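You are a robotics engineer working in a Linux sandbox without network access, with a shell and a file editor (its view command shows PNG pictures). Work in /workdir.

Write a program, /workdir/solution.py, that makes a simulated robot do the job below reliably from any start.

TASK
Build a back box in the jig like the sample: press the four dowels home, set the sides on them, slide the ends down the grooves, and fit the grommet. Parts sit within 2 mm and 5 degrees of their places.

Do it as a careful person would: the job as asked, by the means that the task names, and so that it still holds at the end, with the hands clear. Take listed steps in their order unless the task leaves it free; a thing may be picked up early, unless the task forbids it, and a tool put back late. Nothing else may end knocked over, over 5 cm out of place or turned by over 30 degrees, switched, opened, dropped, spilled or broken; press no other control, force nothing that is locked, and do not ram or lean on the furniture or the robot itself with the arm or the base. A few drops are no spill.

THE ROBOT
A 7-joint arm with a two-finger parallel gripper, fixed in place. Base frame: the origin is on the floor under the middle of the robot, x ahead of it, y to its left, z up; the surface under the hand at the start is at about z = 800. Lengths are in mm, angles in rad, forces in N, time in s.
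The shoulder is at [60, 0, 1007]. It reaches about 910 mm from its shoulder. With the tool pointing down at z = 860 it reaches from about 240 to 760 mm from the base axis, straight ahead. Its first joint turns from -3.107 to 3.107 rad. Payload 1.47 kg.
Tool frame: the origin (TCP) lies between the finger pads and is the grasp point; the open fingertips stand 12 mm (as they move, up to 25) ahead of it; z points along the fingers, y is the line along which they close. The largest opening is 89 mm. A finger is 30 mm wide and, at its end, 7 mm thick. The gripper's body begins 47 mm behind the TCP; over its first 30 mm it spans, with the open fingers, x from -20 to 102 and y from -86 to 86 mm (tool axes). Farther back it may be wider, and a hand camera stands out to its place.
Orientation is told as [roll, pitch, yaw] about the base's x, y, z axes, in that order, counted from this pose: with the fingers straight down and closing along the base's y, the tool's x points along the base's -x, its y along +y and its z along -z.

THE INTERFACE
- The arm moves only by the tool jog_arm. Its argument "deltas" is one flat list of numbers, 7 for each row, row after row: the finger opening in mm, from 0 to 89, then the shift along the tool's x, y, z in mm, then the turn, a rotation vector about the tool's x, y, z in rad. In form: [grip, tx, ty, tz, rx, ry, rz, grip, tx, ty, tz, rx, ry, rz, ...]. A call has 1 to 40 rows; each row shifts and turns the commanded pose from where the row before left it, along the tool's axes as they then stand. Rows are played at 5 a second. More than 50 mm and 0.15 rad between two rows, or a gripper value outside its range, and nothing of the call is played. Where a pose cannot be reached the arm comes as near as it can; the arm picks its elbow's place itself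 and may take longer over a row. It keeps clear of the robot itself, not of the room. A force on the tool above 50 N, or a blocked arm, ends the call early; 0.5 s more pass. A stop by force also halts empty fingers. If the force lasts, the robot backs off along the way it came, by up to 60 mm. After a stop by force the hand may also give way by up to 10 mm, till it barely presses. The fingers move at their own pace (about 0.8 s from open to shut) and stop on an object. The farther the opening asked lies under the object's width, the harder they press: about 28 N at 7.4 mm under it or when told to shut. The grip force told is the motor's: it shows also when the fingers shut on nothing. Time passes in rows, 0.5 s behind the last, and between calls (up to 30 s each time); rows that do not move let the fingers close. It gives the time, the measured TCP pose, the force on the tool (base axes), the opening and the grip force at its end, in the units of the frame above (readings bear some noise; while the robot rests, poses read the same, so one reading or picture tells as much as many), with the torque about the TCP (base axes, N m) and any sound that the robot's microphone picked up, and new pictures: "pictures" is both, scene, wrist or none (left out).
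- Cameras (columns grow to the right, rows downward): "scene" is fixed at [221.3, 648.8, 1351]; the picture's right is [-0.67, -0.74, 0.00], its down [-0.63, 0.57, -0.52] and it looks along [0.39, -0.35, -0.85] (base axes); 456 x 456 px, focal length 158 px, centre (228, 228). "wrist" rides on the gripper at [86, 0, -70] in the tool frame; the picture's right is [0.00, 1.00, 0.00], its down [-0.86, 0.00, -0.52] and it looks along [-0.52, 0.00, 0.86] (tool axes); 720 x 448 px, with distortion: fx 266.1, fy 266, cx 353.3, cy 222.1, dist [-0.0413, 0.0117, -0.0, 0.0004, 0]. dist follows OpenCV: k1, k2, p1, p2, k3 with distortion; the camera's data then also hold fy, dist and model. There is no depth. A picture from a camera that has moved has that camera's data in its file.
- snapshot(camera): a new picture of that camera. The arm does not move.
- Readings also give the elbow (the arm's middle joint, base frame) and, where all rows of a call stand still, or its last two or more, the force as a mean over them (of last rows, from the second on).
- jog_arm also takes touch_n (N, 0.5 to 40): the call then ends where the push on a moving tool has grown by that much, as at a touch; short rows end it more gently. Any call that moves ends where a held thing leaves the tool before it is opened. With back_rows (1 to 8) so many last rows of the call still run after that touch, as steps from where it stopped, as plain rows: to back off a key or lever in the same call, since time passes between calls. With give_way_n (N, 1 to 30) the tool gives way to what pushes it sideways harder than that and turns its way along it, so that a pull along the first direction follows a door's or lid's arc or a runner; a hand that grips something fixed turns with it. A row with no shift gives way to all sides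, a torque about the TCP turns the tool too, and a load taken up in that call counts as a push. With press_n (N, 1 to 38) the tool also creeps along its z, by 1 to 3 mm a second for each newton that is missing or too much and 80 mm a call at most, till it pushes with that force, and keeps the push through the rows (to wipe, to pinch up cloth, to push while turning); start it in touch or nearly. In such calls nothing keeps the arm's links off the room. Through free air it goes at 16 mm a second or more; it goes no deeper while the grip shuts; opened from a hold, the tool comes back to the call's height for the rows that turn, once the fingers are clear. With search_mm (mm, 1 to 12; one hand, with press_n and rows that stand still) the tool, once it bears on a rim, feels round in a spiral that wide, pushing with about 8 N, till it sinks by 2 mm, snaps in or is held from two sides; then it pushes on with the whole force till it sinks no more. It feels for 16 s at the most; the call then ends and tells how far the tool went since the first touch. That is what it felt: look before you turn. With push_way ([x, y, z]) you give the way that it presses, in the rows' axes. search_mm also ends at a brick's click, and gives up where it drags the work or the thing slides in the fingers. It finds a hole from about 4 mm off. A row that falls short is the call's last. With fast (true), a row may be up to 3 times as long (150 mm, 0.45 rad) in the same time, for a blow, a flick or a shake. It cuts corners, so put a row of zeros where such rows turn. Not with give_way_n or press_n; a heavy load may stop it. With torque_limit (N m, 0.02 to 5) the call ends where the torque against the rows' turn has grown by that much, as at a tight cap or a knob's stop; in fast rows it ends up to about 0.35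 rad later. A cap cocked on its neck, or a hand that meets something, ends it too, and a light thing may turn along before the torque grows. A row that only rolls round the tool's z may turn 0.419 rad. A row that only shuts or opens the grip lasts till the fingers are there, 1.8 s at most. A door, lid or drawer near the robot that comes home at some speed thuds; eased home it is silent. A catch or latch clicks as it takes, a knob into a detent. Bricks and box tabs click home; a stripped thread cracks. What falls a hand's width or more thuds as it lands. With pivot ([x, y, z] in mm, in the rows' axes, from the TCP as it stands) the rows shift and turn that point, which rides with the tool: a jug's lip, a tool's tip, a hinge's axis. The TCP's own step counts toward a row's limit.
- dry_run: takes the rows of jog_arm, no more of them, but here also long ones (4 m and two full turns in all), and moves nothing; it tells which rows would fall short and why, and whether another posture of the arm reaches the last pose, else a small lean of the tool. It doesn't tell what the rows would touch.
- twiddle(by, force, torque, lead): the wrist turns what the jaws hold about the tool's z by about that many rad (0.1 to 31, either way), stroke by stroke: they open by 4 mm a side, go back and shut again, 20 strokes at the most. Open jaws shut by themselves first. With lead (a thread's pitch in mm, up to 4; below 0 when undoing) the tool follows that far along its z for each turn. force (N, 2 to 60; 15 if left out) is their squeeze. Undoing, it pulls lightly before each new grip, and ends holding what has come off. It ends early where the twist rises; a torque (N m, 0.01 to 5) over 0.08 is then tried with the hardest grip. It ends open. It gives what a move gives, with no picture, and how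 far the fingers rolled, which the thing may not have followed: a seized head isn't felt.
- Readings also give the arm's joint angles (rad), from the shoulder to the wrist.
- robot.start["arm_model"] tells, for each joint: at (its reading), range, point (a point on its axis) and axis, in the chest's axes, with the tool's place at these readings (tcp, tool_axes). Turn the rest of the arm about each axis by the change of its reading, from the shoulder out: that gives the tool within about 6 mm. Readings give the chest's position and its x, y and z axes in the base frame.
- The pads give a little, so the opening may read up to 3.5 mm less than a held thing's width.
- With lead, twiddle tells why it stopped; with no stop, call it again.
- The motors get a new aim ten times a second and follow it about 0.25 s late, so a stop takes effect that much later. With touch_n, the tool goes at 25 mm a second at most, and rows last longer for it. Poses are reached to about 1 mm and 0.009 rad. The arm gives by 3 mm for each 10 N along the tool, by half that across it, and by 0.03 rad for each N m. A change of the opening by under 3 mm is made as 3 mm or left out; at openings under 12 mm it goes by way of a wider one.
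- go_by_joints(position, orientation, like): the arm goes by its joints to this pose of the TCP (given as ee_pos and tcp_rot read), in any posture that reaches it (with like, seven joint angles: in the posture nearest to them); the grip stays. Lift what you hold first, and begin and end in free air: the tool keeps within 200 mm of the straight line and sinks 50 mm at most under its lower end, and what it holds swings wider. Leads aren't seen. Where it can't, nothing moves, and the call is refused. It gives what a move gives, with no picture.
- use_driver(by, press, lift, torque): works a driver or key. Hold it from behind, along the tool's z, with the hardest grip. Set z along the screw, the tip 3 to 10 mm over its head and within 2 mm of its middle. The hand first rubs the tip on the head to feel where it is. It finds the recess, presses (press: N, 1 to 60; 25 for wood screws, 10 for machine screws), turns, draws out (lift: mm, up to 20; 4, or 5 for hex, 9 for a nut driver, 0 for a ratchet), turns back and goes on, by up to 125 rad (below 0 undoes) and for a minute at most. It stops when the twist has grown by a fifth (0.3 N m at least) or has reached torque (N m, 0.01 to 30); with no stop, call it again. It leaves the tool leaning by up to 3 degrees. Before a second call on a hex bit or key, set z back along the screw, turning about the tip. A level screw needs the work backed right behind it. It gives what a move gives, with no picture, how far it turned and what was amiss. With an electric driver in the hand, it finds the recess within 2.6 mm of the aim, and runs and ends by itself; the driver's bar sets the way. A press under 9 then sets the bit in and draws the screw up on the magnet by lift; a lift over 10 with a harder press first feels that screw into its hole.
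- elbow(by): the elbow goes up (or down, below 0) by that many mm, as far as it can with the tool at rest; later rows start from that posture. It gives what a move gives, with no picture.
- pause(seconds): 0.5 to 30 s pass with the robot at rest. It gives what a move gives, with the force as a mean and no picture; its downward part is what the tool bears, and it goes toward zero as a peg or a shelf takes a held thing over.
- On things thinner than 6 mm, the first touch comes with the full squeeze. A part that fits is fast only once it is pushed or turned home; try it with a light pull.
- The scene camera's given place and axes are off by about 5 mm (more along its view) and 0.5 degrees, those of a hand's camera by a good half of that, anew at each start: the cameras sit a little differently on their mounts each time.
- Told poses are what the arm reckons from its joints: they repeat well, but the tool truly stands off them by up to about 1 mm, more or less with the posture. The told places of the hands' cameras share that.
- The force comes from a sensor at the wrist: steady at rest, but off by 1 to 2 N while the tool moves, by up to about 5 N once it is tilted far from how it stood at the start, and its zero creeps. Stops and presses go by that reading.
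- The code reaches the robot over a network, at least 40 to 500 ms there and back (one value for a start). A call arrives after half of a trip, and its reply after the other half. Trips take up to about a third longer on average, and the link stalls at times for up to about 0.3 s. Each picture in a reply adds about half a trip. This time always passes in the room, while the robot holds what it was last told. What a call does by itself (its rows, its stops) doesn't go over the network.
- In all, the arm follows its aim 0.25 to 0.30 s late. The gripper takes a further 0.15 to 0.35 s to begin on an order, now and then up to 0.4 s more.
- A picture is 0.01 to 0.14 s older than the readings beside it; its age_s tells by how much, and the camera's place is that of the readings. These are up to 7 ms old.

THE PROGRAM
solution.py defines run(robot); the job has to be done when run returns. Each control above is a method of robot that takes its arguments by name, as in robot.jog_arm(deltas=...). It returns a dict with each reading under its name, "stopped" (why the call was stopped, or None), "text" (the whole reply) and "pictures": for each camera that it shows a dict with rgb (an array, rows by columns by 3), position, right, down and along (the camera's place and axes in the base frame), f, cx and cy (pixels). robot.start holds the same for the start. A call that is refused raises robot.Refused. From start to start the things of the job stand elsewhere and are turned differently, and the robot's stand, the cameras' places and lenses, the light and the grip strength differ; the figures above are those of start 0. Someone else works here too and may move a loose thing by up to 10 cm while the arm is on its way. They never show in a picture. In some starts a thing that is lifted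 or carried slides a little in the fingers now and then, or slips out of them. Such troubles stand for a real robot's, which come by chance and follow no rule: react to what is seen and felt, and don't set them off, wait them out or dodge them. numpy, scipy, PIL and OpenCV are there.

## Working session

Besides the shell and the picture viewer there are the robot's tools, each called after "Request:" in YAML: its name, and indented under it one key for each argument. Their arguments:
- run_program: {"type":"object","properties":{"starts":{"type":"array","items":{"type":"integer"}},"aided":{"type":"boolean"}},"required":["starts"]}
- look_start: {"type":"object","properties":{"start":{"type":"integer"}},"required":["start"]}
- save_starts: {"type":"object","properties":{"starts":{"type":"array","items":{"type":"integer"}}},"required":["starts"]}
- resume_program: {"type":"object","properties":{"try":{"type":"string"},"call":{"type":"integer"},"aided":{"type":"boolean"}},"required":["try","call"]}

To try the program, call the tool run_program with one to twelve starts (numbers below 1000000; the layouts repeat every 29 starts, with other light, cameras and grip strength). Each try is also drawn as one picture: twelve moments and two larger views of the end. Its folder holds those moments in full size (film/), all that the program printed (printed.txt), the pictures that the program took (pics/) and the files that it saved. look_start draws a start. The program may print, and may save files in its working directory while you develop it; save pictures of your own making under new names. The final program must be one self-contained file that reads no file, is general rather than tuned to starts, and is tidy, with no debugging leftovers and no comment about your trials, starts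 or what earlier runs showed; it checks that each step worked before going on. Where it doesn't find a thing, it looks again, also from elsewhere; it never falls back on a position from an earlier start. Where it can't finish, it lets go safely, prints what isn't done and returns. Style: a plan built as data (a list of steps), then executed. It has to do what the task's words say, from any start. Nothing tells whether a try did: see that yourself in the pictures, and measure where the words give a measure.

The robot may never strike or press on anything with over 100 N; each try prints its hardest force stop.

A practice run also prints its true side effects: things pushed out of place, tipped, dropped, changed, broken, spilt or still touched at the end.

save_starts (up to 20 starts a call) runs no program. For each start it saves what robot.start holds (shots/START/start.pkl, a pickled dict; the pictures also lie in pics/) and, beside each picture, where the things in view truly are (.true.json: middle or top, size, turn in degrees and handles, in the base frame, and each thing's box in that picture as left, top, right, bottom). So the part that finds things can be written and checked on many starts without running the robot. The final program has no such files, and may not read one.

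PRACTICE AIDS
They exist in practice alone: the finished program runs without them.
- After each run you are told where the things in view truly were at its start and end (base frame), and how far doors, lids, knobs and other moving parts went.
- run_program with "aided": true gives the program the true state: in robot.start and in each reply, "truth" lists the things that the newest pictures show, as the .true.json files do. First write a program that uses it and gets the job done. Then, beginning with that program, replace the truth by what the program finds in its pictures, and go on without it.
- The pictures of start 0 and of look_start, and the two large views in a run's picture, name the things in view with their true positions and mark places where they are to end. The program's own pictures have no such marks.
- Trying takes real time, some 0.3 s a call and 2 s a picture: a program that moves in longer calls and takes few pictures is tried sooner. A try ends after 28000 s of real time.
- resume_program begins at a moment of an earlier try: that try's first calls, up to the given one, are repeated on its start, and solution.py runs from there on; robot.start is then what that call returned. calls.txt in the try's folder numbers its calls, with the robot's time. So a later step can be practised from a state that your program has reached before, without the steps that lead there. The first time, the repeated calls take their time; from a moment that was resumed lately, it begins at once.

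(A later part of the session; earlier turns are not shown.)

```bash
cd /workdir && wc -l src/* && cat src/a_head.py src/b_view.py
```

```text
   84 src/a_head.py
  318 src/b_view.py
  139 src/c_find.py
  204 src/d_arm.py
  243 src/e_bench.py
  381 src/f_job.py
   35 src/y_run.py
   50 src/z_dev.py
 1454 total
"""Builds a back box in the jig: four dowels, two sides, two ends and a grommet."""
from contextlib import suppress
from dataclasses import dataclass, replace
from functools import lru_cache
from itertools import cycle, product

import cv2
import numpy as np
from scipy.optimize import least_squares
from scipy.spatial.transform import Rotation

X, Y, UP = np.eye(3)
ACROSS = np.pi / 2
FINGERS_DOWN = np.diag([-1.0, 1.0, -1.0])
QUARTER_TURNS = Rotation.create_group("O").as_matrix().round()


# ---------------------------------------------------------------- geometry

def turn(vector):
    return Rotation.from_rotvec(vector).as_matrix()


def turn_of(matrix):
    return Rotation.from_matrix(matrix).as_rotvec()


def unit(vector):
    return vector / (np.linalg.norm(vector, axis=-1, keepdims=True) + 1e-12)


def wrap(angle, period=2 * np.pi):
    return (angle + period / 2) % period - period / 2


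class Pose:
    """A place p (mm) and axes R; pose * other chains them, pose(points) carries points over."""

    def __init__(self, p=(0, 0, 0), R=None, yaw=0.0):
        self.p = np.array(p, float)
        self.R = turn(yaw * UP) if R is None else np.array(R, float)

    def __call__(self, *points):
        return np.asarray(points[0] if len(points) == 1 else points, float) @ self.R.T + self.p

    def __mul__(self, other):
        return Pose(self(other.p), self.R @ other.R)

    @property
    def inv(self):
        return Pose(-self.p @ self.R, self.R.T)

    @property
    def yaw(self):
        return np.arctan2(self.R[1, 0], self.R[0, 0])

    def moved(self, shift):
        """Shifted along the base axes."""
        return Pose(self.p + shift, self.R)

    def turned(self, vector, pivot):
        """Turned about a point, in the base axes."""
        matrix = turn(vector)
        return Pose(pivot + matrix @ (self.p - pivot), matrix @ self.R)

    def nudged(self, step):
        """Shifted by step[:3] and turned by step[3:], in its own axes."""
        return self * Pose(step[:3], turn(step[3:]))

    def gap_to(self, other):
        """Shift and turn, in the base axes, that lead from this pose to the other."""
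        return np.r_[other.p - self.p, turn_of(other.R @ self.R.T)]



def nearest_axis(pose, way):
    """The one of a pose's own six axis directions that lies nearest to a direction."""
    own = way @ pose.R
    return np.sign(own) * (np.arange(3) == np.abs(own).argmax())


def level_frames(pose):
    """The four frames, square to a pose, whose z points most nearly up."""
    return [pose * Pose(R=R) for R in QUARTER_TURNS[QUARTER_TURNS[:, :, 2] @ nearest_axis(pose, UP) > 0.5]]

# ---------------------------------------------------------------- pictures

class View:
    """One wrist picture. mount corrects the told place of the camera."""

    def __init__(self, picture, tool, opening, mount):
        self.rgb = picture["rgb"]
        self.smooth = cv2.GaussianBlur(self.rgb.astype(np.float32), (0, 0), 0.6)
        u, _, v = np.linalg.svd(np.array([picture[k] for k in ("right", "down", "along")], float).T)
        self.told = Pose(picture["position"], u @ v)
        self.focal = np.array([picture["f"], picture.get("fy", picture["f"])])
        self.centre = np.array([picture["cx"], picture["cy"]])
        self.lens = np.array(picture.get("dist", np.zeros(5)), float)
        self.tool, self.opening = tool, opening
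        self.pose = self.told.nudged(mount)

    def bend(self, xy):
        k1, k2, p1, p2, k3 = self.lens
        x, y = xy[..., 0], xy[..., 1]
        r2 = x * x + y * y
        gain = 1 + r2 * (k1 + r2 * (k2 + r2 * k3))
        return np.stack([x * gain + 2 * p1 * x * y + p2 * (r2 + 2 * x * x),
                         y * gain + 2 * p2 * x * y + p1 * (r2 + 2 * y * y)], -1)

    def pixel(self, points):
        q = (np.asarray(points, float) - self.pose.p) @ self.pose.R
        xy = np.clip(q[..., :2] / np.maximum(q[..., 2:], 1e-3), -3, 3)
        return self.bend(xy) * self.focal + self.centre

    def ray(self, pixels):
        bent = (np.asarray(pixels, float) - self.centre) / self.focal
        xy = bent.copy()
        for _ in range(8):
            xy += bent - self.bend(xy)
        return np.concatenate([xy, np.ones_like(xy[..., :1])], -1) @ self.pose.R.T

    def at_height(self, pixels, z):
        ray = self.ray(pixels)
        return self.pose.p + ray * ((z - self.pose.p[2]) / ray[..., 2:])

    def sample(self, pixels, image=None):
        image = self.smooth if image is None else image
        flat = np.asarray(pixels, np.float32).reshape(-1, 2)
        flat = np.pad(flat, ((0, 1024 - len(flat) % 1024), (0, 0))).reshape(-1, 1024, 2)
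        values = cv2.remap(image, flat, None, cv2.INTER_CUBIC, borderMode=cv2.BORDER_REPLICATE)
        shape = np.shape(pixels)[:-1]
        return values.reshape((-1,) + image.shape[2:])[:int(np.prod(shape))].reshape(shape + image.shape[2:])

    def sees(self, points, margin=3):
        """Which points lie in the picture and not behind the hand."""
        pixels = self.pixel(points)
        rows, columns = self.rgb.shape[:2]
        inside = (pixels > margin).all(-1) & (pixels < [columns - margin, rows - 32]).all(-1)
        return inside & ~fingers(self.opening).hides(self.tool.inv(self.pose.p), self.tool.inv(points))


class Block:
    def __init__(self, xs, ys, zs):
        self.low, self.high = np.array([xs, ys, zs], float).T

    def holds(self, points):
        return ((points > self.low) & (points < self.high)).all(-1)

    def hides(self, eye, points):
        way = points - eye
        way = np.where(np.abs(way) < 1e-9, 1e-9, way)
        a, b = (self.low + 0.02 - eye) / way, (self.high - 0.02 - eye) / way
        enter, leave = np.minimum(a, b).max(-1), np.maximum(a, b).min(-1)
        return (enter < leave) & (enter < 1) & (leave > 0)


class Shape:
    """A part made of blocks, with points along its edges."""

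    def __init__(self, blocks, spacing=None):
        self.blocks = blocks
        self.low = np.min([b.low for b in blocks], 0)
        self.high = np.max([b.high for b in blocks], 0)
        if spacing:
            self.points, self.ways = self.edge_points(spacing)

    def holds(self, points):
        return np.any([b.holds(points) for b in self.blocks], 0)

    def hides(self, eye, points):
        return np.any([b.hides(eye, points) for b in self.blocks], 0)

    def edge_points(self, spacing):
        found = {}
        for axis in range(3):
            along, u, v = np.roll(np.eye(3), -axis, 0)
            cuts = np.unique([[b.low[axis], b.high[axis]] for b in self.blocks])
            stations = []
            for a, b in zip(cuts, cuts[1:]):
                count = int(np.clip((b - a) / spacing, 2, 24)) if b - a > 2 else 0
                stations += list(a + (b - a) * (np.arange(count) + 0.5) / max(count, 1))
            corners = {(p @ u, q @ v) for b in self.blocks for p in (b.low, b.high) for q in (b.low, b.high)}
            for cu, cv in corners:
                points = np.outer(stations, along) + cu * u + cv * v
                filled = sum(self.holds(points + 0.05 * (i * u + j * v)).astype(int) for i in (-1, 1) for j in (-1, 1))
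                found.update({tuple(p): along for p in points[filled % 2 == 1]})
        return np.array(list(found)), np.array(list(found.values()))

    def edges(self, eye):
        shown = ~self.hides(eye, self.points)
        return self.points[shown], self.ways[shown]

    def only(self, chosen):
        """The same part with only the edge points that chosen(x, y, z) picks."""
        some, keep = Shape(self.blocks), chosen(*self.points.T)
        some.points, some.ways = self.points[keep], self.ways[keep]
        return some


class Rounded(Shape):
    """A part whose outer corners, seen along y, are rounded."""
    RADIUS = 3

    def edges(self, eye):
        points, ways = super().edges(eye)
        beyond = np.sign(points) * np.maximum(np.abs(points) - self.high + self.RADIUS, 0) * [1, 0, 1]
        corner = (beyond[:, ::2] != 0).all(-1, keepdims=True)
        return points + corner * (self.RADIUS * unit(beyond) - beyond), ways


class Rod(Shape):
    """A round pin along z, with chamfered ends; its outline depends on the viewpoint."""

    def __init__(self, radius, length):
        super().__init__([Block((-radius, radius), (-radius, radius), (-length / 2, length / 2))], 5)
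        self.radius, self.half = radius, length / 2

    def edges(self, eye):
        toward = unit(eye * [1, 1, 0])
        across = np.cross(UP, toward)
        heights = np.linspace(1.5 - self.half, self.half - 1.5, 12)
        points = [s * self.radius * across + h * UP for s in (-1, 1) for h in heights]
        ways = [UP] * len(points)
        for end in (-1, 1):
            outward = -toward if end * eye[2] > self.half else toward
            for a in np.linspace(-1.1, 1.1, 7):
                spoke = np.cos(a) * outward + np.sin(a) * across
                points.append((self.radius - 0.3) * spoke + end * (self.half - 0.3) * UP)
                ways.append(np.cross(UP, spoke))
        return np.array(points), np.array(ways)


class Plate(Shape):
    """The top of the plywood back: its outline and its holes."""

    def __init__(self, length, width, holes, radius):
        super().__init__([Block((-length / 2, length / 2), (-width / 2, width / 2), (-10, 0))], 4)
        top = self.points[:, 2] == 0
        spokes = np.array([turn(a * UP) @ X for a in np.linspace(0, 2 * np.pi, 12, endpoint=False)])
        self.points = np.vstack([self.points[top]] + [(x, y, 0) + radius * spokes for x, y in holes])
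        self.ways = np.vstack([self.ways[top]] + [np.cross(UP, spokes)] * len(holes))


class Group:
    """Several placed shapes taken as one, with the edges that lie near a point."""

    def __init__(self, members, point, radius):
        self.members, self.point, self.radius = members, point, radius

    def edges(self, eye):
        found = [(pose, *shape.edges(pose.inv(eye))) for shape, pose in self.members]
        points = np.vstack([pose(points) for pose, points, _ in found])
        ways = np.vstack([ways @ pose.R.T for pose, _, ways in found])
        shown = np.linalg.norm((points - self.point)[:, :2], axis=1) < self.radius
        for shape, pose in self.members:
            shown &= ~shape.hides(pose.inv(eye), pose.inv(points + 0.001 * (eye - points))) | isinstance(shape, Rod)
        return points[shown], ways[shown]


def fingertip(opening):
    """How far the fingertips stand ahead of the TCP."""
    return np.interp(opening, [0, 30, 40, 60, 89], [25, 25, 24, 21, 12.4])


def fingers(opening):
    """The room that the fingers and their links take up, in the tool's axes."""
    tip, half = fingertip(opening), opening / 2
    stages = ((0, 5, 8), (5, 42, 13), (42, 50, 18), (50, 57, 26), (57, 64, 34), (64, 72, 44))
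    return Shape([Block((-15.5, 15.5), sorted((sign * half, sign * (half + thickness))), (tip - end, tip - start))
                  for sign in (-1, 1) for start, end, thickness in stages])


def clear_of(width):
    """An opening that passes round a part this wide."""
    return min(round(width) + 10, 89)


@lru_cache(maxsize=None)
def hand_points(opening):
    """Points all over the fingers, the gripper's body and the wrist, in the tool's axes."""
    body = [Block((-20, 102), (-half, half), (-77, -45)) for half in (28, 57, 86)]
    return Shape(fingers(opening).blocks + body + [Block((-45, 45), (-50, 50), (-250, -85))], 6).points


class Profiles:
    """The colour steps across a shape's edges, where a guess of its pose puts them in one view."""
    STEP = 0.25

    def __init__(self, view, shape, guess, reach, others=()):
        self.steps = np.arange(-reach, reach + 1e-6, self.STEP)
        points, ways = shape.edges(guess.inv(view.pose.p))
        shown = view.sees(guess(points))
        for other, pose in others:
            shown &= ~other.hides(pose.inv(view.pose.p), pose.inv(guess(points)))
        self.points, ways = points[shown], ways[shown]
        self.pixels = view.pixel(guess(self.points))
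        along = unit(view.pixel(guess(self.points + 0.1 * ways)) - self.pixels)
        self.across = along[:, ::-1] * [1, -1]
        grid = (self.pixels[:, None, None] + self.across[:, None, None] * self.steps[:, None, None]
                + along[:, None, None] * np.array([-1.2, 0, 1.2])[:, None])
        colour = np.sqrt(np.maximum(view.sample(grid).mean(2), 0) + 8)
        self.strength = np.linalg.norm(np.gradient(colour, self.STEP, axis=1), axis=-1)
        for other, pose in others:
            if isinstance(shape, Rod) and other is BACK:  # its strong outline would outweigh a dowel's faint one
                beyond = (np.abs(pose.inv(view.at_height(grid[:, :, 1], pose.p[2]))) - BACK.high)[..., :2].max(-1)
                self.strength = np.where(np.abs(beyond) < 1.3, self.strength.clip(max=0.11), self.strength)
        self.slope = np.stack([self.offsets(view, guess.nudged(n)) / n.sum()
                               for n in np.diag([0.1] * 3 + [0.001] * 3)], -1)

    def offsets(self, view, pose):
        return ((view.pixel(pose(self.points)) - self.pixels) * self.across).sum(-1)

    def support(self, nudges):
        """For each nudge of the pose, how much of the edges then lies on colour steps."""
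        index = np.rint((nudges @ self.slope.T - self.steps[0]) / self.STEP).astype(int)
        worth = self.strength / (self.strength + 0.4)
        values = worth[np.arange(len(worth)), np.clip(index, 0, len(self.steps) - 1)]
        return np.where((index >= 0) & (index < len(self.steps)), values, 0.15).sum(-1)

    def peaks(self):
        """Offset (pixels) and weight of the colour step that each edge point belongs to."""
        near = self.strength * np.exp(-(self.steps / self.steps[-1]) ** 2)
        rows = np.arange(len(near))
        index = np.clip(near.argmax(1), 2, len(self.steps) - 3)
        a, b, c = (self.strength[rows, index + k] for k in (-2, 0, 2))
        shift = np.clip((a - c) / np.minimum(a - 2 * b + c, -1e-6), -2, 2)
        return np.stack([self.steps[index] + shift * self.STEP, (b / (b + 0.4)) ** 2 * (b > 0.12)])


def fit(views, shape, guess, slack, others=()):
    """Lays a shape's edges on the pictures; slack is how far off the guess may be, in its own six axes.

    Returns the pose and the share of the edge points that then lie on an edge in the pictures.
    """
    slack = np.array(slack, float)
    free = slack > 0

    def profiles(pose, reach):
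        found = [Profiles(view, shape, pose, reach, others) for view in views]
        return found, np.vstack([f.slope for f in found])

    _, slope = profiles(guess, 1)
    if len(slope) < 8:
        return guess, 0.0
    found, _ = profiles(guess, np.clip(np.ceil(np.percentile(np.abs(slope) @ slack, 80)), 3, 40))
    random, spread, best = np.random.default_rng(0), slack, np.zeros((1, 6))
    for count in (4000, 1000, 1000, 1000, 500):
        trials = best[random.integers(len(best), size=count)] + random.uniform(-1, 1, (count, 6)) * spread
        trials = np.vstack([best, np.clip(trials, -slack, slack)])
        best = trials[np.argsort(-sum(f.support(trials) for f in found))[:12]]
        spread = spread * 0.4
    total = best[0]
    pose, prior = guess.nudged(total), np.diag(0.1 / slack[free] ** 2)
    for reach in (2, 1.5, 1.5):
        found, slope = profiles(pose, reach)
        if len(slope) < 8:
            return guess, 0.0
        offsets, weights = np.hstack([f.peaks() for f in found])
        step = np.zeros(6)
        for _ in range(6):
            misfit = offsets - slope @ step
            weighted = slope[:, free].T * weights / (1 + (misfit / 0.5) ** 2)
            step[free] = np.linalg.solve(weighted @ slope[:, free] + prior, weighted @ offsets - prior @ total[free])
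        pose, total = pose.nudged(step), total + step
    return pose, float(np.mean((np.abs(misfit) < 0.6) & (weights > 0.08)))


def calibrate(views, back, height):
    """Finds the back and the camera's true place on the hand together, from views turned several ways."""
    marks = []
    for view in views:
        pose, share = fit([view], BACK, back, (6, 6, 6, 0.015, 0.015, 0.03))
        if share > 0.5:
            found = Profiles(view, BACK, pose, 1.5)
            marks.append((view, found, *found.peaks()))
    if len(marks) < 3:
        return None

    def misfit(values):
        pose, parts = Pose((*values[:2], height), yaw=values[2]), [values[3:6] / 10, values[6:] / 0.01]
        for view, found, offsets, weights in marks:
            view.pose = view.told.nudged(values[3:])
            parts.append((found.offsets(view, pose) - offsets) * np.sqrt(weights))
        return np.concatenate(parts)

    values = least_squares(misfit, np.r_[back.p[:2], back.yaw, np.zeros(6)], x_scale="jac").x
    values = least_squares(misfit, values, x_scale="jac", loss="soft_l1", f_scale=0.3).x
    note("calib", values, len(marks), "rms", np.sqrt(np.mean(misfit(values) ** 2)))  #dev
    return Pose((*values[:2], height), yaw=values[2]), values[3:]


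# The parts, each about its middle, as they stand in the box (z up).
HOLES = [(x, y) for y in (44, -44) for x in (-62, 62)]
BACK = Plate(200, 100, HOLES, 3.1)
DOWEL = Rod(3, 26)
SIDE = Shape([Block((-100, 100), (-6, 1), (-21, 21))]
             + [Block(xs, (1, 6), (-21, 21)) for xs in ((-100, -92.2), (-83.8, 83.8), (92.2, 100))], 3)
PLAIN_END = Shape([Block((-42.5, 42.5), (-4, 4), (-21, 21))], 2.5)
NOTCHED_END = Shape([Block((-42.5, 42.5), (-4, 4), (-21, -1))]
                    + [Block(xs, (-4, 4), (-1, 21)) for xs in ((-42.5, -9), (9, 42.5))], 2.5)
GROMMET = Rounded([Block((-8.5, 8.5), (-4.3, 4.3), (-8.5, 13.5))]
                  + [Block((-13.5, 13.5), ys, (-13.5, 13.5)) for ys in ((-7.3, -4.3), (4.3, 7.3))], 2)
```

```bash
cd /workdir && cat src/c_find.py src/d_arm.py
```

```text
# ---------------------------------------------------------------- finding things

class Map:
    """A square grid on a level plane, for laying pictures flat."""

    def __init__(self, centre, half, pitch):
        self.centre, self.pitch, self.size = np.array(centre, float), pitch, 2 * int(half / pitch) + 1
        line = (np.arange(self.size) - self.size // 2) * pitch
        self.points = self.centre + np.stack([*np.meshgrid(line, line), np.zeros((self.size,) * 2)], -1)

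    def best_places(self, layers, score, count, step, apart, span=np.pi):
        """The best poses by score(mean, yaw); mean(length, width, x, y) averages the layers over a rectangle."""
        middle, found = (self.size // 2,) * 2, []
        for yaw in np.arange(0, span, step):
            turned = cv2.warpAffine(layers.astype(np.float32), cv2.getRotationMatrix2D(middle, np.degrees(yaw), 1),
                                    (self.size,) * 2)

            def mean(length, width, x=0, y=0):
                box = [2 * int(side / self.pitch / 2) + 1 for side in (length, width)]
                shift = [-int(round(v / self.pitch)) for v in (y, x)]
                return np.roll(cv2.blur(turned, box, borderType=cv2.BORDER_CONSTANT), shift, (0, 1))

            scores = score(mean, yaw).astype(np.float32)
            for _ in range(count):
                _, best, _, cell = cv2.minMaxLoc(scores)
                offset = turn(yaw * UP) @ (*(np.subtract(cell, middle) * self.pitch), 0)
                found.append((best, Pose(self.centre + offset, yaw=yaw)))
                cv2.circle(scores, cell, int(apart / self.pitch), -1e9, -1)
        places = []
        for best, pose in sorted(found, key=lambda f: -f[0]):
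            if all(np.linalg.norm(pose.p - other.p) > apart or abs(wrap(pose.yaw - other.yaw, span)) > 0.3
                   for _, other in places):
                places.append((best, pose))
        return places[:count]


def dark_holes(view, back):
    """How many of the back's holes show dark and empty."""
    ring = np.array([turn(a * UP) @ (5, 0, 0) for a in np.arange(8) * np.pi / 4])
    count = 0
    for x, y in HOLES:
        if view.sees(back(x, y, 0)[None])[0]:
            count += (view.sample(view.pixel(back(x, y, 0)[None])).mean()
                      < 0.75 * np.median(view.sample(view.pixel(back(ring + (x, y, 0)))).mean(-1)))
    return count


def find_back(view, around, height):
    """The plywood back: a plain, light rectangle in a darker frame, with holes in the right places."""
    plane = Map((*around[:2], height), 520, 2.5)
    seen = view.sees(plane.points)[..., None]
    colour = view.sample(view.pixel(plane.points)).clip(0) + 4
    light = colour.mean(-1, keepdims=True)
    hue = colour[..., ::2] / light
    layers = np.dstack([np.log(light), hue, (hue ** 2).sum(-1)]) * seen
    layers = np.dstack([layers, seen])

    def score(mean, _):
        inner = mean(185, 85)
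        rims = np.array([mean(*strip) for s in (-1, 1) for strip in ((180, 8, 0, 58 * s), (8, 80, 108 * s, 0))])
        shown, inner = inner[..., 4], inner / (inner[..., 4:] + 1e-3)
        steps = np.where(rims[..., 4] > 0.2, inner[..., 0] - rims[..., 0] / (rims[..., 4] + 1e-3), 0.2)
        motley = np.sqrt(np.maximum(inner[..., 3] - (inner[..., 1:3] ** 2).sum(-1), 0))
        return np.where(shown > 0.75, (steps.clip(max=0.4).mean(0) + steps.min(0)) / (motley + 0.05), -1)

    for _, guess in plane.best_places(layers, score, 6, np.radians(4), 30):
        pose, share = fit([view], BACK, guess, (8, 8, 10, 0.01, 0.01, 0.06))
        if share > 0.5 and dark_holes(view, pose) >= 3:
            return pose
    return None


class Paint:
    """A range of colours, as logarithms of red to green, blue to green and brightness, against the plywood's."""

    def __init__(self, red, blue, light):
        self.range = Block(red, blue, light)

    def covers(self, colours, plywood):
        red, green, blue = logs = np.moveaxis(np.log((colours.clip(0) + 3) / (plywood + 3)), -1, 0)
        return self.range.holds(np.stack([red - green, blue - green, logs.max(0)], -1))


STAINED = Paint((0.2, 0.8), (-3, 0.08), (-3, 1))
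RUBBER = Paint((-0.25, 0.15), (0.05, 0.5), (-5, -0.45))
BEECH = Paint((-0.1, 0.12), (-0.25, 0.15), (-1.2, 1))


def likely_places(view, centre, half, length, width, painted, count):
    """Where a level rectangle at the centre's height may lie, by its edges and its colour."""
    pitch = float(np.clip((view.pose.p[2] - centre[2]) / 250, 0.6, 1.5))
    plane = Map(centre, min(half, 320 * pitch), pitch)
    colour = view.sample(view.pixel(plane.points))
    down, right = np.gradient(cv2.GaussianBlur(np.sqrt(colour.clip(0) + 8), (0, 0), 0.6), axis=(0, 1))
    grain = ((right + 1j * down) ** 2).sum(-1)
    strength = np.sqrt(np.abs(grain))
    grain = grain / (strength * (strength + 0.25) + 1e-9)
    layers = np.dstack([grain.real, grain.imag, np.abs(grain), painted(cv2.blur(colour, (3, 3)))])

    def score(mean, yaw):
        lengthwise = np.float32([-np.cos(2 * yaw), -np.sin(2 * yaw), 0, 0])
        one, other = (mean(length - 3, 0, 0, y) @ lengthwise for y in (-width / 2, width / 2))
        ends = sum(mean(0, width - 2, x, 0) @ -lengthwise for x in (-length / 2, length / 2))
        beyond = sum(mean(6, width - 5, x, 0)[..., 3] for x in (-length / 2 - 16, length / 2 + 16))
        inside = mean(length - 5, width - 5)
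        return one + other + 2 * np.minimum(one, other) + 0.6 * (ends - beyond) - inside[..., 2] + 1.5 * inside[..., 3]

    found = plane.best_places(layers * view.sees(plane.points)[..., None], score, count, min(3 * pitch / length, 0.12), 8)
    return [pose for _, pose in found]


def painted_share(views, shape, pose, painted, others):
    """How much of a shape, where it is in sight, has the right colour."""
    points = pose(np.random.default_rng(0).uniform(-0.6, 0.6, (80, 3)) * shape.high * (1 + 0.5 * (shape.high > 30)))
    hits = []
    for view in views:
        shown = view.sees(points)
        for other, place in others:
            shown &= ~other.hides(place.inv(view.pose.p), place.inv(points))
        hits += list(painted(view.sample(view.pixel(points)))[shown])
    return np.sum(hits) / max(len(hits), 20)


def groove_marks(views, side):
    """How clearly the grooves show in the top edge of a side at that pose; middling if they are out of sight."""
    contrasts = []
    for view, end in product(views, (-1, 1)):
        points = side([(end * x, 3.4, 21) for x in (88, 79, 96)])
        if view.sees(np.vstack([points, side(end * 96, -3.4, 21)])).all():
            groove, *wood = np.log(view.sample(view.pixel(points)).clip(0) + 8)
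            contrasts.append(np.linalg.norm(wood - groove, axis=1).min())
    return np.mean(contrasts) if contrasts else 0.2


def evidence(views, shape, pose, others):
    """Counts the edges that show where that pose puts them, less those that do not."""
    profiles = [Profiles(view, shape, pose, 1, others) for view in views]
    return sum(found.support(np.zeros((1, 6)))[0] - 0.3 * len(found.points) for found in profiles)


# ---------------------------------------------------------------- the arm

class Trouble(Exception):
    """A step did not go as it should."""


def upright_tool(point, heading, lean=0.0):
    """Tool axes at a point: fingers down, the camera toward heading; lean tips the fingers that way."""
    return Pose(point, turn(heading * UP) @ turn(-lean * Y) @ np.diag([1.0, -1.0, -1.0]))


class Arm:
    """Moves the tool to poses, keeps track of the commanded one, and allows for the arm's give."""
    JOINT_STIFFNESS = np.array([3100, 1170, 820, 1250, 320, 285, 1e4])  # N m per rad
    GIVE_ALONG, GIVE_ROUND = 0.36, 0.015  # mm per N, rad per N m
    REACH = 642  # shoulder to wrist, with the elbow still a little bent

    def __init__(self, robot):
        self.robot, self.model = robot, robot.start["arm_model"]
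        self.joint_points = np.array(self.model["point"]) + robot.start["chest position"]
        self.shoulder = self.joint_points[0]
        self.mount, self.zero = np.zeros(6), np.zeros(6)
        self.tips = np.array([0, 0, fingertip(0)])
        self.opening = 89
        self.read(robot.start)
        self.aim = self.pose

    def read(self, reply):
        self.reply = reply
        self.pose = Pose(reply["ee_pos"], Rotation.from_euler("xyz", reply["tcp_rot"]).as_matrix() @ FINGERS_DOWN)
        self.width = reply["width"]
        self.raw = np.r_[reply.get("mean force", reply["contact_force"]), reply["torque"]]
        self.snapped = any(word in str(reply.get("heard")) for word in ("snap", "click"))
        picture = (reply.get("pictures") or {}).get("wrist")
        self.view = View(picture, self.pose, self.width, self.mount) if picture else None

    @property
    def load(self):
        """Force and torque on the tool."""
        return self.raw - self.zero

    def tare(self):
        self.zero = self.raw.copy()

    def tips_at(self, point, heading, lean=0.0, opening=0):
        return upright_tool(point, heading, lean) * Pose((0, -self.tips[1], -fingertip(opening)))

    def move(self, *goals, step=40, look=False, touch=None):
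        """Goes through the goals in straight lines and comes to rest. Returns whether a touch ended the move."""
        rows, ends = [], [self.aim]
        for goal in goals:
            last = ends[-1]
            gap = last.gap_to(goal)
            count = max(1, int(np.ceil(max(np.linalg.norm(gap[:3]) / step, np.linalg.norm(gap[3:]) / 0.12))))
            for share in np.arange(1, count + 1) / count:
                ends.append(Pose(last.p + share * gap[:3], turn(share * gap[3:]) @ last.R))
                row = ends[-2].inv * ends[-1]
                rows.append([self.opening, *row.p, *turn_of(row.R)])
        rows += [[self.opening] + [0] * 6] * (0 if touch else 3 if look else 2)
        if DEV.get("drop"): dev_let_fall(self, rows)  #dev
        for first in range(0, len(rows), 40):
            options = {"touch_n": touch} if touch else {}
            if look and first + 40 >= len(rows):
                options["pictures"] = "wrist"
            self.read(self.robot.jog_arm(deltas=[float(v) for row in rows[first:first + 40] for v in row], **options))
            stopped = self.reply.get("stopped") or "out of reach" * ("out of reach" in self.reply["text"])
            if stopped and touch and "as was asked" in stopped:
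                way = unit(ends[-1].p - ends[0].p)
                self.aim = self.aim.moved(way * (way @ (self.pose.p - self.aim.p)))
                trace(self)  #dev
                return True
            if stopped:
                self.aim = self.pose
                trace(self)  #dev
                raise Trouble(stopped)
            self.aim = ends[min(first + 40, len(ends) - 1)]
            trace(self)  #dev
        return False

    def rise(self, height, **options):
        return self.move(self.aim.moved(height * UP), **options)

    def grip(self, opening, **options):
        self.opening = opening
        self.move(**options)

    def outward(self, point):
        return np.arctan2(*(point - self.shoulder)[1::-1])

    def bearing(self, pose):
        """Where the camera stands round the tool, counted from outward; the wrist can't pass half a turn."""
        return wrap(np.arctan2(pose.R[0, 1], -pose.R[1, 1]) - self.outward(pose.p))

    def strain(self, pose, roll=0.0):
        """How ill a pose suits the wrist: turned far round, or pointing straight along the forearm."""
        bearing = abs(self.bearing(pose))
        straight = 10 * max(0, 0.9 - bearing) * (pose.R[2, 2] > -0.7)
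        return 30 * roll + 5 * max(0, bearing - 1.9) ** 2 + 0.05 * bearing + straight

    def way_to(self, goal, count):
        """Poses on the straight way to the goal, turning the way round that the wrist allows."""
        start, bearing = self.aim, self.bearing(self.aim)
        if abs(bearing) > 2.7 and bearing * self.reply["joint angles"][6] > 0:
            bearing -= np.copysign(2 * np.pi, bearing)
        swing = self.bearing(goal) - bearing + wrap(self.outward(goal.p) - self.outward(start.p))
        rest = turn_of(turn(-swing * UP) @ goal.R @ start.R.T)
        return [Pose(start.p + (goal.p - start.p) * t, turn(swing * t * UP) @ turn(rest * t) @ start.R)
                for t in np.linspace(0, 1, count + 1)]

    def unwind(self):
        """Takes the arm out of a posture with the elbow bent backward or the wrist turned over."""
        _, _, _, elbow, forearm, _, _ = self.reply["joint angles"]
        if elbow > 0.42 and (abs(forearm) < 2.2 or self.pose.R[2, 2] > -0.85):
            return
        goal = self.within_reach(self.pose, self.pose(self.tips), 100)[0].moved(60 * UP)
        with suppress(Trouble):
            self.move(goal, step=14)
        try:
            self.read(self.robot.go_by_joints(
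                position=goal.p.tolist(), orientation=Rotation.from_matrix(goal.R @ FINGERS_DOWN).as_euler("xyz").tolist(),
                like=[float(self.outward(goal.p)), 0.8, 0.0, 1.1, 0.0, 1.3, float(-self.bearing(goal))]))
        except self.robot.Refused as refusal:
            note("REFUSED", refusal)  #dev
            raise Trouble(str(refusal))
        self.aim = self.pose
        trace(self); note("UNWOUND", elbow, forearm, self.reply["joint angles"], self.reply["text"][:200])  #dev

    def travel(self, goal, height, **options):
        """To the goal, keeping at that height or above on the way."""
        self.unwind()
        way = [pose.moved(UP * max(0, height - pose.p[2])) for pose in self.way_to(goal, 3)]
        way = [self.within_reach(pose, pose(self.tips), -8)[0] for pose in way]
        self.move(way[0], *way, goal, **options)
        gap = self.aim.gap_to(self.pose)
        if np.linalg.norm(gap[:3]) + 100 * np.linalg.norm(gap[3:]) > 4:
            self.aim = self.pose
            self.move(goal, **options)
        else:
            self.aim = Pose(self.aim.p + 0.4 * gap[:3], turn(0.4 * gap[3:]) @ self.aim.R)

    def reaches(self, pose):
        hand = pose(0, 0, -247)
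        inward = self.shoulder - hand
        wrist = hand + 76 * unit(inward - (inward @ pose.R[:, 2]) * pose.R[:, 2])
        return np.linalg.norm(wrist - self.shoulder) < self.REACH

    def within_reach(self, pose, pivot, headroom=0, axis=None):
        """The pose, tipped outward about the pivot no more than the arm's reach calls for, and that angle."""
        level = turn(self.outward(pose.p) * UP) @ -Y
        axis = level if axis is None or abs(axis @ level) < 0.5 else axis * np.copysign(1, axis @ level)
        for angle in np.arange(0, 0.7, 0.01):
            tipped = pose.turned(angle * axis, pivot)
            if self.reaches(tipped.moved(headroom * UP)):
                break
        return tipped, angle

    def settle(self, goal, point, within=0.4, tries=2):
        """Brings a point of the tool over its place at the goal, as closely as the motors allow."""
        if np.abs(self.aim.gap_to(goal) * [1, 1, 1, 300, 300, 300]).max() > 1.5:
            self.move(goal, step=6)
        for _ in range(tries):
            gap = (goal(point) - self.pose(point)) * [1, 1, 0]
            if np.abs(gap).max() < within:
                break
            self.move(self.aim.moved(gap))

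    def compliance(self):
        """How the tool gives (mm, rad) for a force and torque on it, in this posture."""
        chain, columns = Pose(), []
        changes = np.array(self.reply["joint angles"]) - self.model["at"]
        for axis, point, change in zip(np.array(self.model["axis"]), self.joint_points, changes):
            columns.append(np.r_[np.cross(chain.R @ axis, self.pose.p - chain(point)) / 1000, chain.R @ axis])
            chain = chain * Pose().turned(axis * change, point)
        jacobian = np.array(columns).T
        give = jacobian / self.JOINT_STIFFNESS @ jacobian.T
        give[:3] *= 1000
        give[:3, :3] += self.GIVE_ALONG * np.outer(self.pose.R[:, 2], self.pose.R[:, 2])
        give[3:, 3:] += self.GIVE_ROUND * np.eye(3)
        return give

    def bear(self, goal, force, point, way=UP):
        """Aims so that the tool stands plumb over the goal, at its present height, and bears that force at point."""
        wanted = force * np.r_[way, np.cross(goal.R @ point / 1000, way)]
        off = self.aim.gap_to(self.pose) + self.compliance() @ (wanted - self.load)
        self.move(Pose(np.r_[goal.p[:2], self.pose.p[2]] - off[:3], turn(-off[3:]) @ goal.R), step=4)

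    def press(self, goal, force, point):
        """Pushes down, harder and harder, up to that force, and gives way sideways."""
        for _ in range(12):
            self.bear(goal, min(max(self.load[2], 0) + 5, force + 1), point)
            if np.linalg.norm(self.load[:2]) > 1.5:
                goal = Pose((*self.pose.p[:2], goal.p[2]), goal.R)
            if self.snapped or self.load[2] > force - 1.5 or self.pose.p[2] < goal.p[2]:
                break
        return goal

    def ease(self, goal, point, stride=12):
        """Takes the push off, without dragging sideways."""
        for _ in range(8):
            if self.load[2] < 1.4:
                break
            self.bear(goal, max(self.load[2] - stride, 0), point)
```

```bash
cd /workdir && cat src/e_bench.py
```

```text
# ---------------------------------------------------------------- the bench
# Places are given from the middle of the back's top face: x along it, y away from the dowel holder, z up.

@dataclass(eq=False)
class Part:
    name: str
    shape: Shape
    paint: Paint
    place: Pose  # where it belongs in the box
    store: Pose  # its slot in the holder or rack; None for a loose part
    pinch: float  # the height of the fingertips on it, from its middle
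    entry: float  # how far above its place it first meets its seat
    at: Pose = None  # where it was last seen (base frame)
    handled: bool = False  # if so, it may have fallen and lie any way up
    done: bool = False

    @property
    def size(self):
        return self.shape.high - self.shape.low

    @property
    def upright(self):
        return nearest_axis(self.at, UP)[2] > 0

    def across(self, way):
        """Its size in about that direction."""
        return self.size @ np.abs(nearest_axis(self.at, way))


PARTS = [Part(f"dowel {i + 1}", DOWEL, BEECH, Pose((x, y, 5), yaw=ACROSS), Pose((slot, -125, 1), yaw=ACROSS), 2, 8)
         for i, ((x, y), slot) in enumerate(zip(HOLES, (-45, 45, -15, 15)))] + [
    Part("far side", SIDE, STAINED, Pose((0, 44, 21), yaw=np.pi), None, -3, 18),
    Part("near side", SIDE, STAINED, Pose((0, -44, 21)), None, -3, 18),
    Part("plain end", PLAIN_END, STAINED, Pose((-88, 0, 21), yaw=ACROSS), Pose((181, -15, 9), yaw=ACROSS), -7, 42),
    Part("notched end", NOTCHED_END, STAINED, Pose((88, 0, 21), yaw=ACROSS), Pose((229, -15, 9), yaw=ACROSS), -9, 42),
    Part("grommet", GROMMET, RUBBER, Pose((88, 0, 28.5), yaw=ACROSS), None, -2, 27)]

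TABLE = -16
FIXTURES = [Shape([Block(*spans)]) for spans in (
    ((-700, 450), (-220, 700), (-50, TABLE)),  # the table
    ((-116, 116), (-65, 65), (TABLE, -3)),  # the jig
    ((-60, 60), (-139, -111), (TABLE, -4)),  # the dowel holder
    ((160, 250), (-71, 41), (TABLE, -2)),  # the rack
    ((126, 326), (119, 219), (TABLE, 36)))] + [BACK]  # the sample
CARTONS = Shape([Block((-600, 126), (120, 600), (TABLE, 50))])
LOOKOUTS = [(-330, -30), (-130, -30), (70, -10), (250, -30)]
FINGERTIPS = Shape([Block((-16, 16), (-5.9, 5.9), (10, 24))], 1).only(lambda x, y, z: (x == 16) & (abs(y) == 5.9))
CAMERA, SIGHT = np.array([86, 0, -70]), np.array([-0.42, 0, 0.91])


def overlap(points, things, margin):
    """How far the points would have to rise to pass over the things that they come near."""
    rise = -100.0
    for shape, pose in things:
        frame = Pose(pose.p, yaw=level_frames(pose)[0].yaw)
        corners = (frame.inv * pose)(list(product(*zip(shape.low, shape.high))))
        local, low, high = frame.inv(points), corners.min(0), corners.max(0)
        near = ((local > low - margin) & (local < high + margin))[:, :2].all(1)
        rise = np.max(high[2] - local[near, 2], initial=rise)
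    return rise


class Bench:
    """Knows where things are, looks for them, and takes the hand round them."""

    def __init__(self, robot):
        self.arm = Arm(robot)
        self.parts = {part.name: replace(part) for part in PARTS}
        self.back = self.plywood = self.in_work = None
        self.held = None  # the pose of the part in the fingers, in the tool's axes
        self.scan_shifts = cycle((0, -50, 50))

    @property
    def ahead(self):
        return self.back.yaw + ACROSS

    def things(self, but=None):
        return ([(shape, self.back) for shape in FIXTURES]
                + [(part.shape, part.at) for part in self.parts.values() if part.at and part is not but])

    def go(self, goal, part=None, **options):
        """Takes the hand, and the part if it holds one, over everything on the way to the goal."""
        arm, points = self.arm, hand_points(max(self.arm.opening, self.arm.width))
        points = np.vstack([points, self.held(part.shape.points) if part else arm.tips])
        things = self.things(part) + [(CARTONS, self.back)]
        height = max(pose.p[2] + overlap(pose(points), things, 12) for pose in arm.way_to(goal, 24))
        height = height + 18 if part else max(height + 9, self.back.p[2] + 75)
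        arm.travel(goal, height, step=14 if part else 40, **options)

    def look_at(self, point, distance, heading, lean=0.0):
        arm = self.arm
        goal, _ = arm.within_reach(upright_tool(point, heading, lean) * Pose(-CAMERA - distance * SIGHT), point, 20)
        if self.back:
            self.go(goal.moved(UP * max(0, overlap(goal(hand_points(89)), self.things(), 10) + 20)), look=True)
        else:
            arm.travel(goal, 0, look=True)
        return arm.view

    def look_round(self, part, point, distance):
        """Pictures of a spot from above and from two sides."""
        self.arm.opening = 89
        return [self.look_at(point, distance + part.size.max() / 4, self.arm.outward(point) + swing, lean)
                for swing, lean in ((1, 0), (0, 0.4), (-1, 0))]

    def find_jig(self):
        """Finds the back, feels its height, and learns from it how the camera and the fingers sit."""
        arm, height = self.arm, 800 - TABLE
        first, back = arm.outward(arm.pose.p), find_back(arm.view, arm.pose.p, height)
        for swing, radius in ((0, 600), (-0.6, 600), (0.6, 600), (1.2, 500), (0.4, 450), (-0.4, 450), (-1.2, 500), (0, 520)):
            if back:
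                point = back.p
                back = find_back(self.look_at(point, 260, arm.outward(point), 0.2), point, point[2])
                if back:
                    break
            point = arm.shoulder * [1, 1, 0] + turn((first + swing) * UP) @ (radius, 0, height)
            back = find_back(self.look_at(point, 380, first + swing, 0.3), point, height)
        else:
            raise Trouble("the plywood back was not found")
        square = arm.outward(back.p) - ACROSS
        self.back = Pose(back.p, yaw=square + wrap(back.yaw - square, np.pi))
        DEV["ref"] = self.back  #dev
        views = [self.look_at(self.back(x, y, 0), distance, self.ahead + swing) for x, y, distance, swing in (
            (-90, -30, 190, 0), (-20, -25, 155, ACROSS), (-10, -10, 145, 0), (20, -25, 155, -ACROSS), (90, -30, 190, 0))]
        arm.opening = 0
        spot = self.back(0, -20, 0)
        self.go(arm.within_reach(arm.tips_at(spot, self.ahead), spot, 25)[0].moved(25 * UP), look=True)
        closed = arm.view
        if not arm.rise(-45, step=1.5, touch=2):
            raise Trouble("the back was not felt where it was seen")
        found = calibrate(views, self.back, min(arm.pose(arm.tips + x * X)[2] for x in (-15, 15)))
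        if not found:
            raise Trouble("the back could not be measured")
        self.back, arm.mount = found
        DEV["ref"] = self.back  #dev
        closed.pose = closed.told.nudged(arm.mount)
        arm.tips[1] = closed.tool.inv(fit([closed], FINGERTIPS, closed.tool, (0, 2.5, 0, 0, 0, 0))[0].p)[1]
        face = self.back([(x, y, 0) for x in range(-80, 81, 10) for y in range(-30, 31, 10)])
        self.plywood = np.median(views[0].sample(views[0].pixel(face[views[0].sees(face)])), 0)
        note("tips", arm.tips, "plywood", self.plywood)  #dev
        for part in self.parts.values():
            part.at = part.store and self.back * part.store

    def painted(self, part):
        return lambda colours: part.paint.covers(colours, self.plywood)

    def match(self, part, views, guess, shift, level=True):
        """Fits the part within about shift of a guess. Returns its pose and how well edges and colour agree, 0 to 1."""
        others, up = self.things(part), np.abs(nearest_axis(guess, UP))
        turns = shift / np.sqrt(part.size @ part.size - part.size ** 2) * (1, 1, part.shape is not DOWEL)
        slack = np.r_[shift * (1 - up), turns * up] if level else np.r_[shift, shift, shift, 1.5 * turns]
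        pose, share = fit(views, part.shape, guess, slack, others)
        if part.shape is SIDE and up[2]:
            marks = [groove_marks(views, pose * Pose(yaw=yaw)) for yaw in (0, np.pi)]
            if marks[1] > marks[0] + 0.2:
                pose, share = fit(views, SIDE, pose * Pose(yaw=np.pi), slack / shift, others)
            share *= 1 if max(marks) > 0.18 else 0.6
        colour = painted_share(views, part.shape, pose, self.painted(part), others)
        note("match", part.name, fmt(pose), share, colour)  #dev
        return pose, share * min(1, 0.4 + colour)

    def rests(self, part, pose, within):
        """Whether the part would neither float there nor stick in something else."""
        things = self.things(part)
        return (overlap(pose(part.shape.points), things, -within) < within
                and overlap(pose(part.shape.points), things, within) > -within)

    def sightings(self, part, views, spots, half):
        """Poses and likenesses of what looks like the part, round each spot in its view."""
        lies, floors = [np.eye(3)], [TABLE]
        if part.handled:
            lies.append(turn(ACROSS * (Y if part.shape is DOWEL else X)))
            floors += [-1] + [42] * self.parts["near side"].done
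        found = []
        for (view, spot), lie, floor in product(spots, lies, floors):
            length, width, height = np.abs(lie) @ part.size
            level = (*spot[:2], self.back.p[2] + floor + height)
            for top in likely_places(view, level, half, length, width, self.painted(part), 6):
                guess = top * Pose((0, 0, -height / 2), lie)
                if self.rests(part, guess, 4 + 12 * part.handled):
                    near = sorted(views, key=lambda v: np.linalg.norm(v.pose.p - guess.p))[:2 + (len(spots) == 1)]
                    found.append(self.match(part, near, guess, 4 + 3 * part.handled, not part.handled))
        return [(pose, likeness) for pose, likeness in found if self.rests(part, pose, 2.5)]

    def scan_table(self):
        """Views that cover the table, each with the spot that it is aimed at."""
        self.arm.opening, shift = 89, next(self.scan_shifts)
        spots = [self.back(x + shift, y + shift, TABLE) for x, y in LOOKOUTS]
        views = [self.look_at(spot, 330, self.ahead, 0.35) for spot in spots]
        return views, list(zip(views, spots))

    def at_rest(self, part, views, pose):
        """The fitted pose, turned the way round that the pictures show, and laid flat on its floor if it nearly is."""
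        shape, last = part.shape, part.at or pose
        if shape is DOWEL and nearest_axis(pose, UP)[2]:
            return Pose(pose.p, turn(np.cross(UP, pose.R[:, 2] * np.sign(pose.R[2, 2]))) @ turn(self.ahead * UP))
        twins = [pose * Pose(R=R) for R in QUARTER_TURNS if np.allclose(np.abs(R) @ part.size, part.size)]
        pose = max(twins, key=lambda twin: evidence(views, shape, twin, self.things(part))
                   - 3 * np.linalg.norm(last.gap_to(twin)[3:]))
        flat = pose.turned(np.cross(level_frames(pose)[0].R[:, 2], UP), pose.p)
        flat = flat.moved(UP * overlap(flat(shape.points), self.things(part), -1))
        return flat if np.linalg.norm(flat(shape.points) - pose(shape.points), axis=1).max() < 2.5 else pose

    def confirm(self, part, sightings):
        """Takes a close look at the best sightings, until one of them is the part."""
        tried = []
        for pose, likeness in sorted(sightings, key=lambda sighting: -sighting[1]):
            if likeness > 0.4 and len(tried) < 3 and all(np.linalg.norm(pose.p - point) > 10 for point in tried):
                tried.append(pose.p)
                views = self.look_round(part, pose.p, 135)
                pose, likeness = self.match(part, views, pose, 3, not part.handled)
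                if likeness > 0.6:
                    part.at = self.at_rest(part, views, pose) if part.handled else pose
                    note("FOUND", part.name, fmt(part.at), likeness, true(self, part))  #dev
                    return True
        return False

    def find_loose_parts(self):
        far, near, grommet = loose = [part for part in self.parts.values() if not part.store]
        for _ in range(3):
            scan = self.scan_table()
            for part in loose:
                if not part.at:
                    self.confirm(part, self.sightings(part, *scan, 280))
            if all(part.at for part in loose):
                far.at, near.at = sorted((far.at, near.at), key=lambda pose: np.linalg.norm(pose.p - self.back.p))
                return
        raise Trouble("the sides and the grommet were not all found")

    def search(self, part):
        """Looks for a part round the point where it was last, then over the whole table."""
        spot = part.at.p
        views = self.look_round(part, spot, 190)
        homes = [self.back * home for other in self.parts.values() if np.allclose(other.size, part.size)
                 for home in (other.store, other.place) if home]
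        homes = [home for home in homes if np.linalg.norm(home.p - spot) < 150
                 and all(np.linalg.norm(home.p - pose.p) > 4 for _, pose in self.things(part))]
        found = [self.match(part, views, guess, 5, not part.handled) for guess in [part.at] + homes]
        if not (self.confirm(part, found + self.sightings(part, views, [(views[1], spot)], 120 + part.size.max() / 2))
                or self.confirm(part, self.sightings(part, *self.scan_table(), 280))):
            part.handled = True
            raise Trouble(f"the {part.name} was not found")
```

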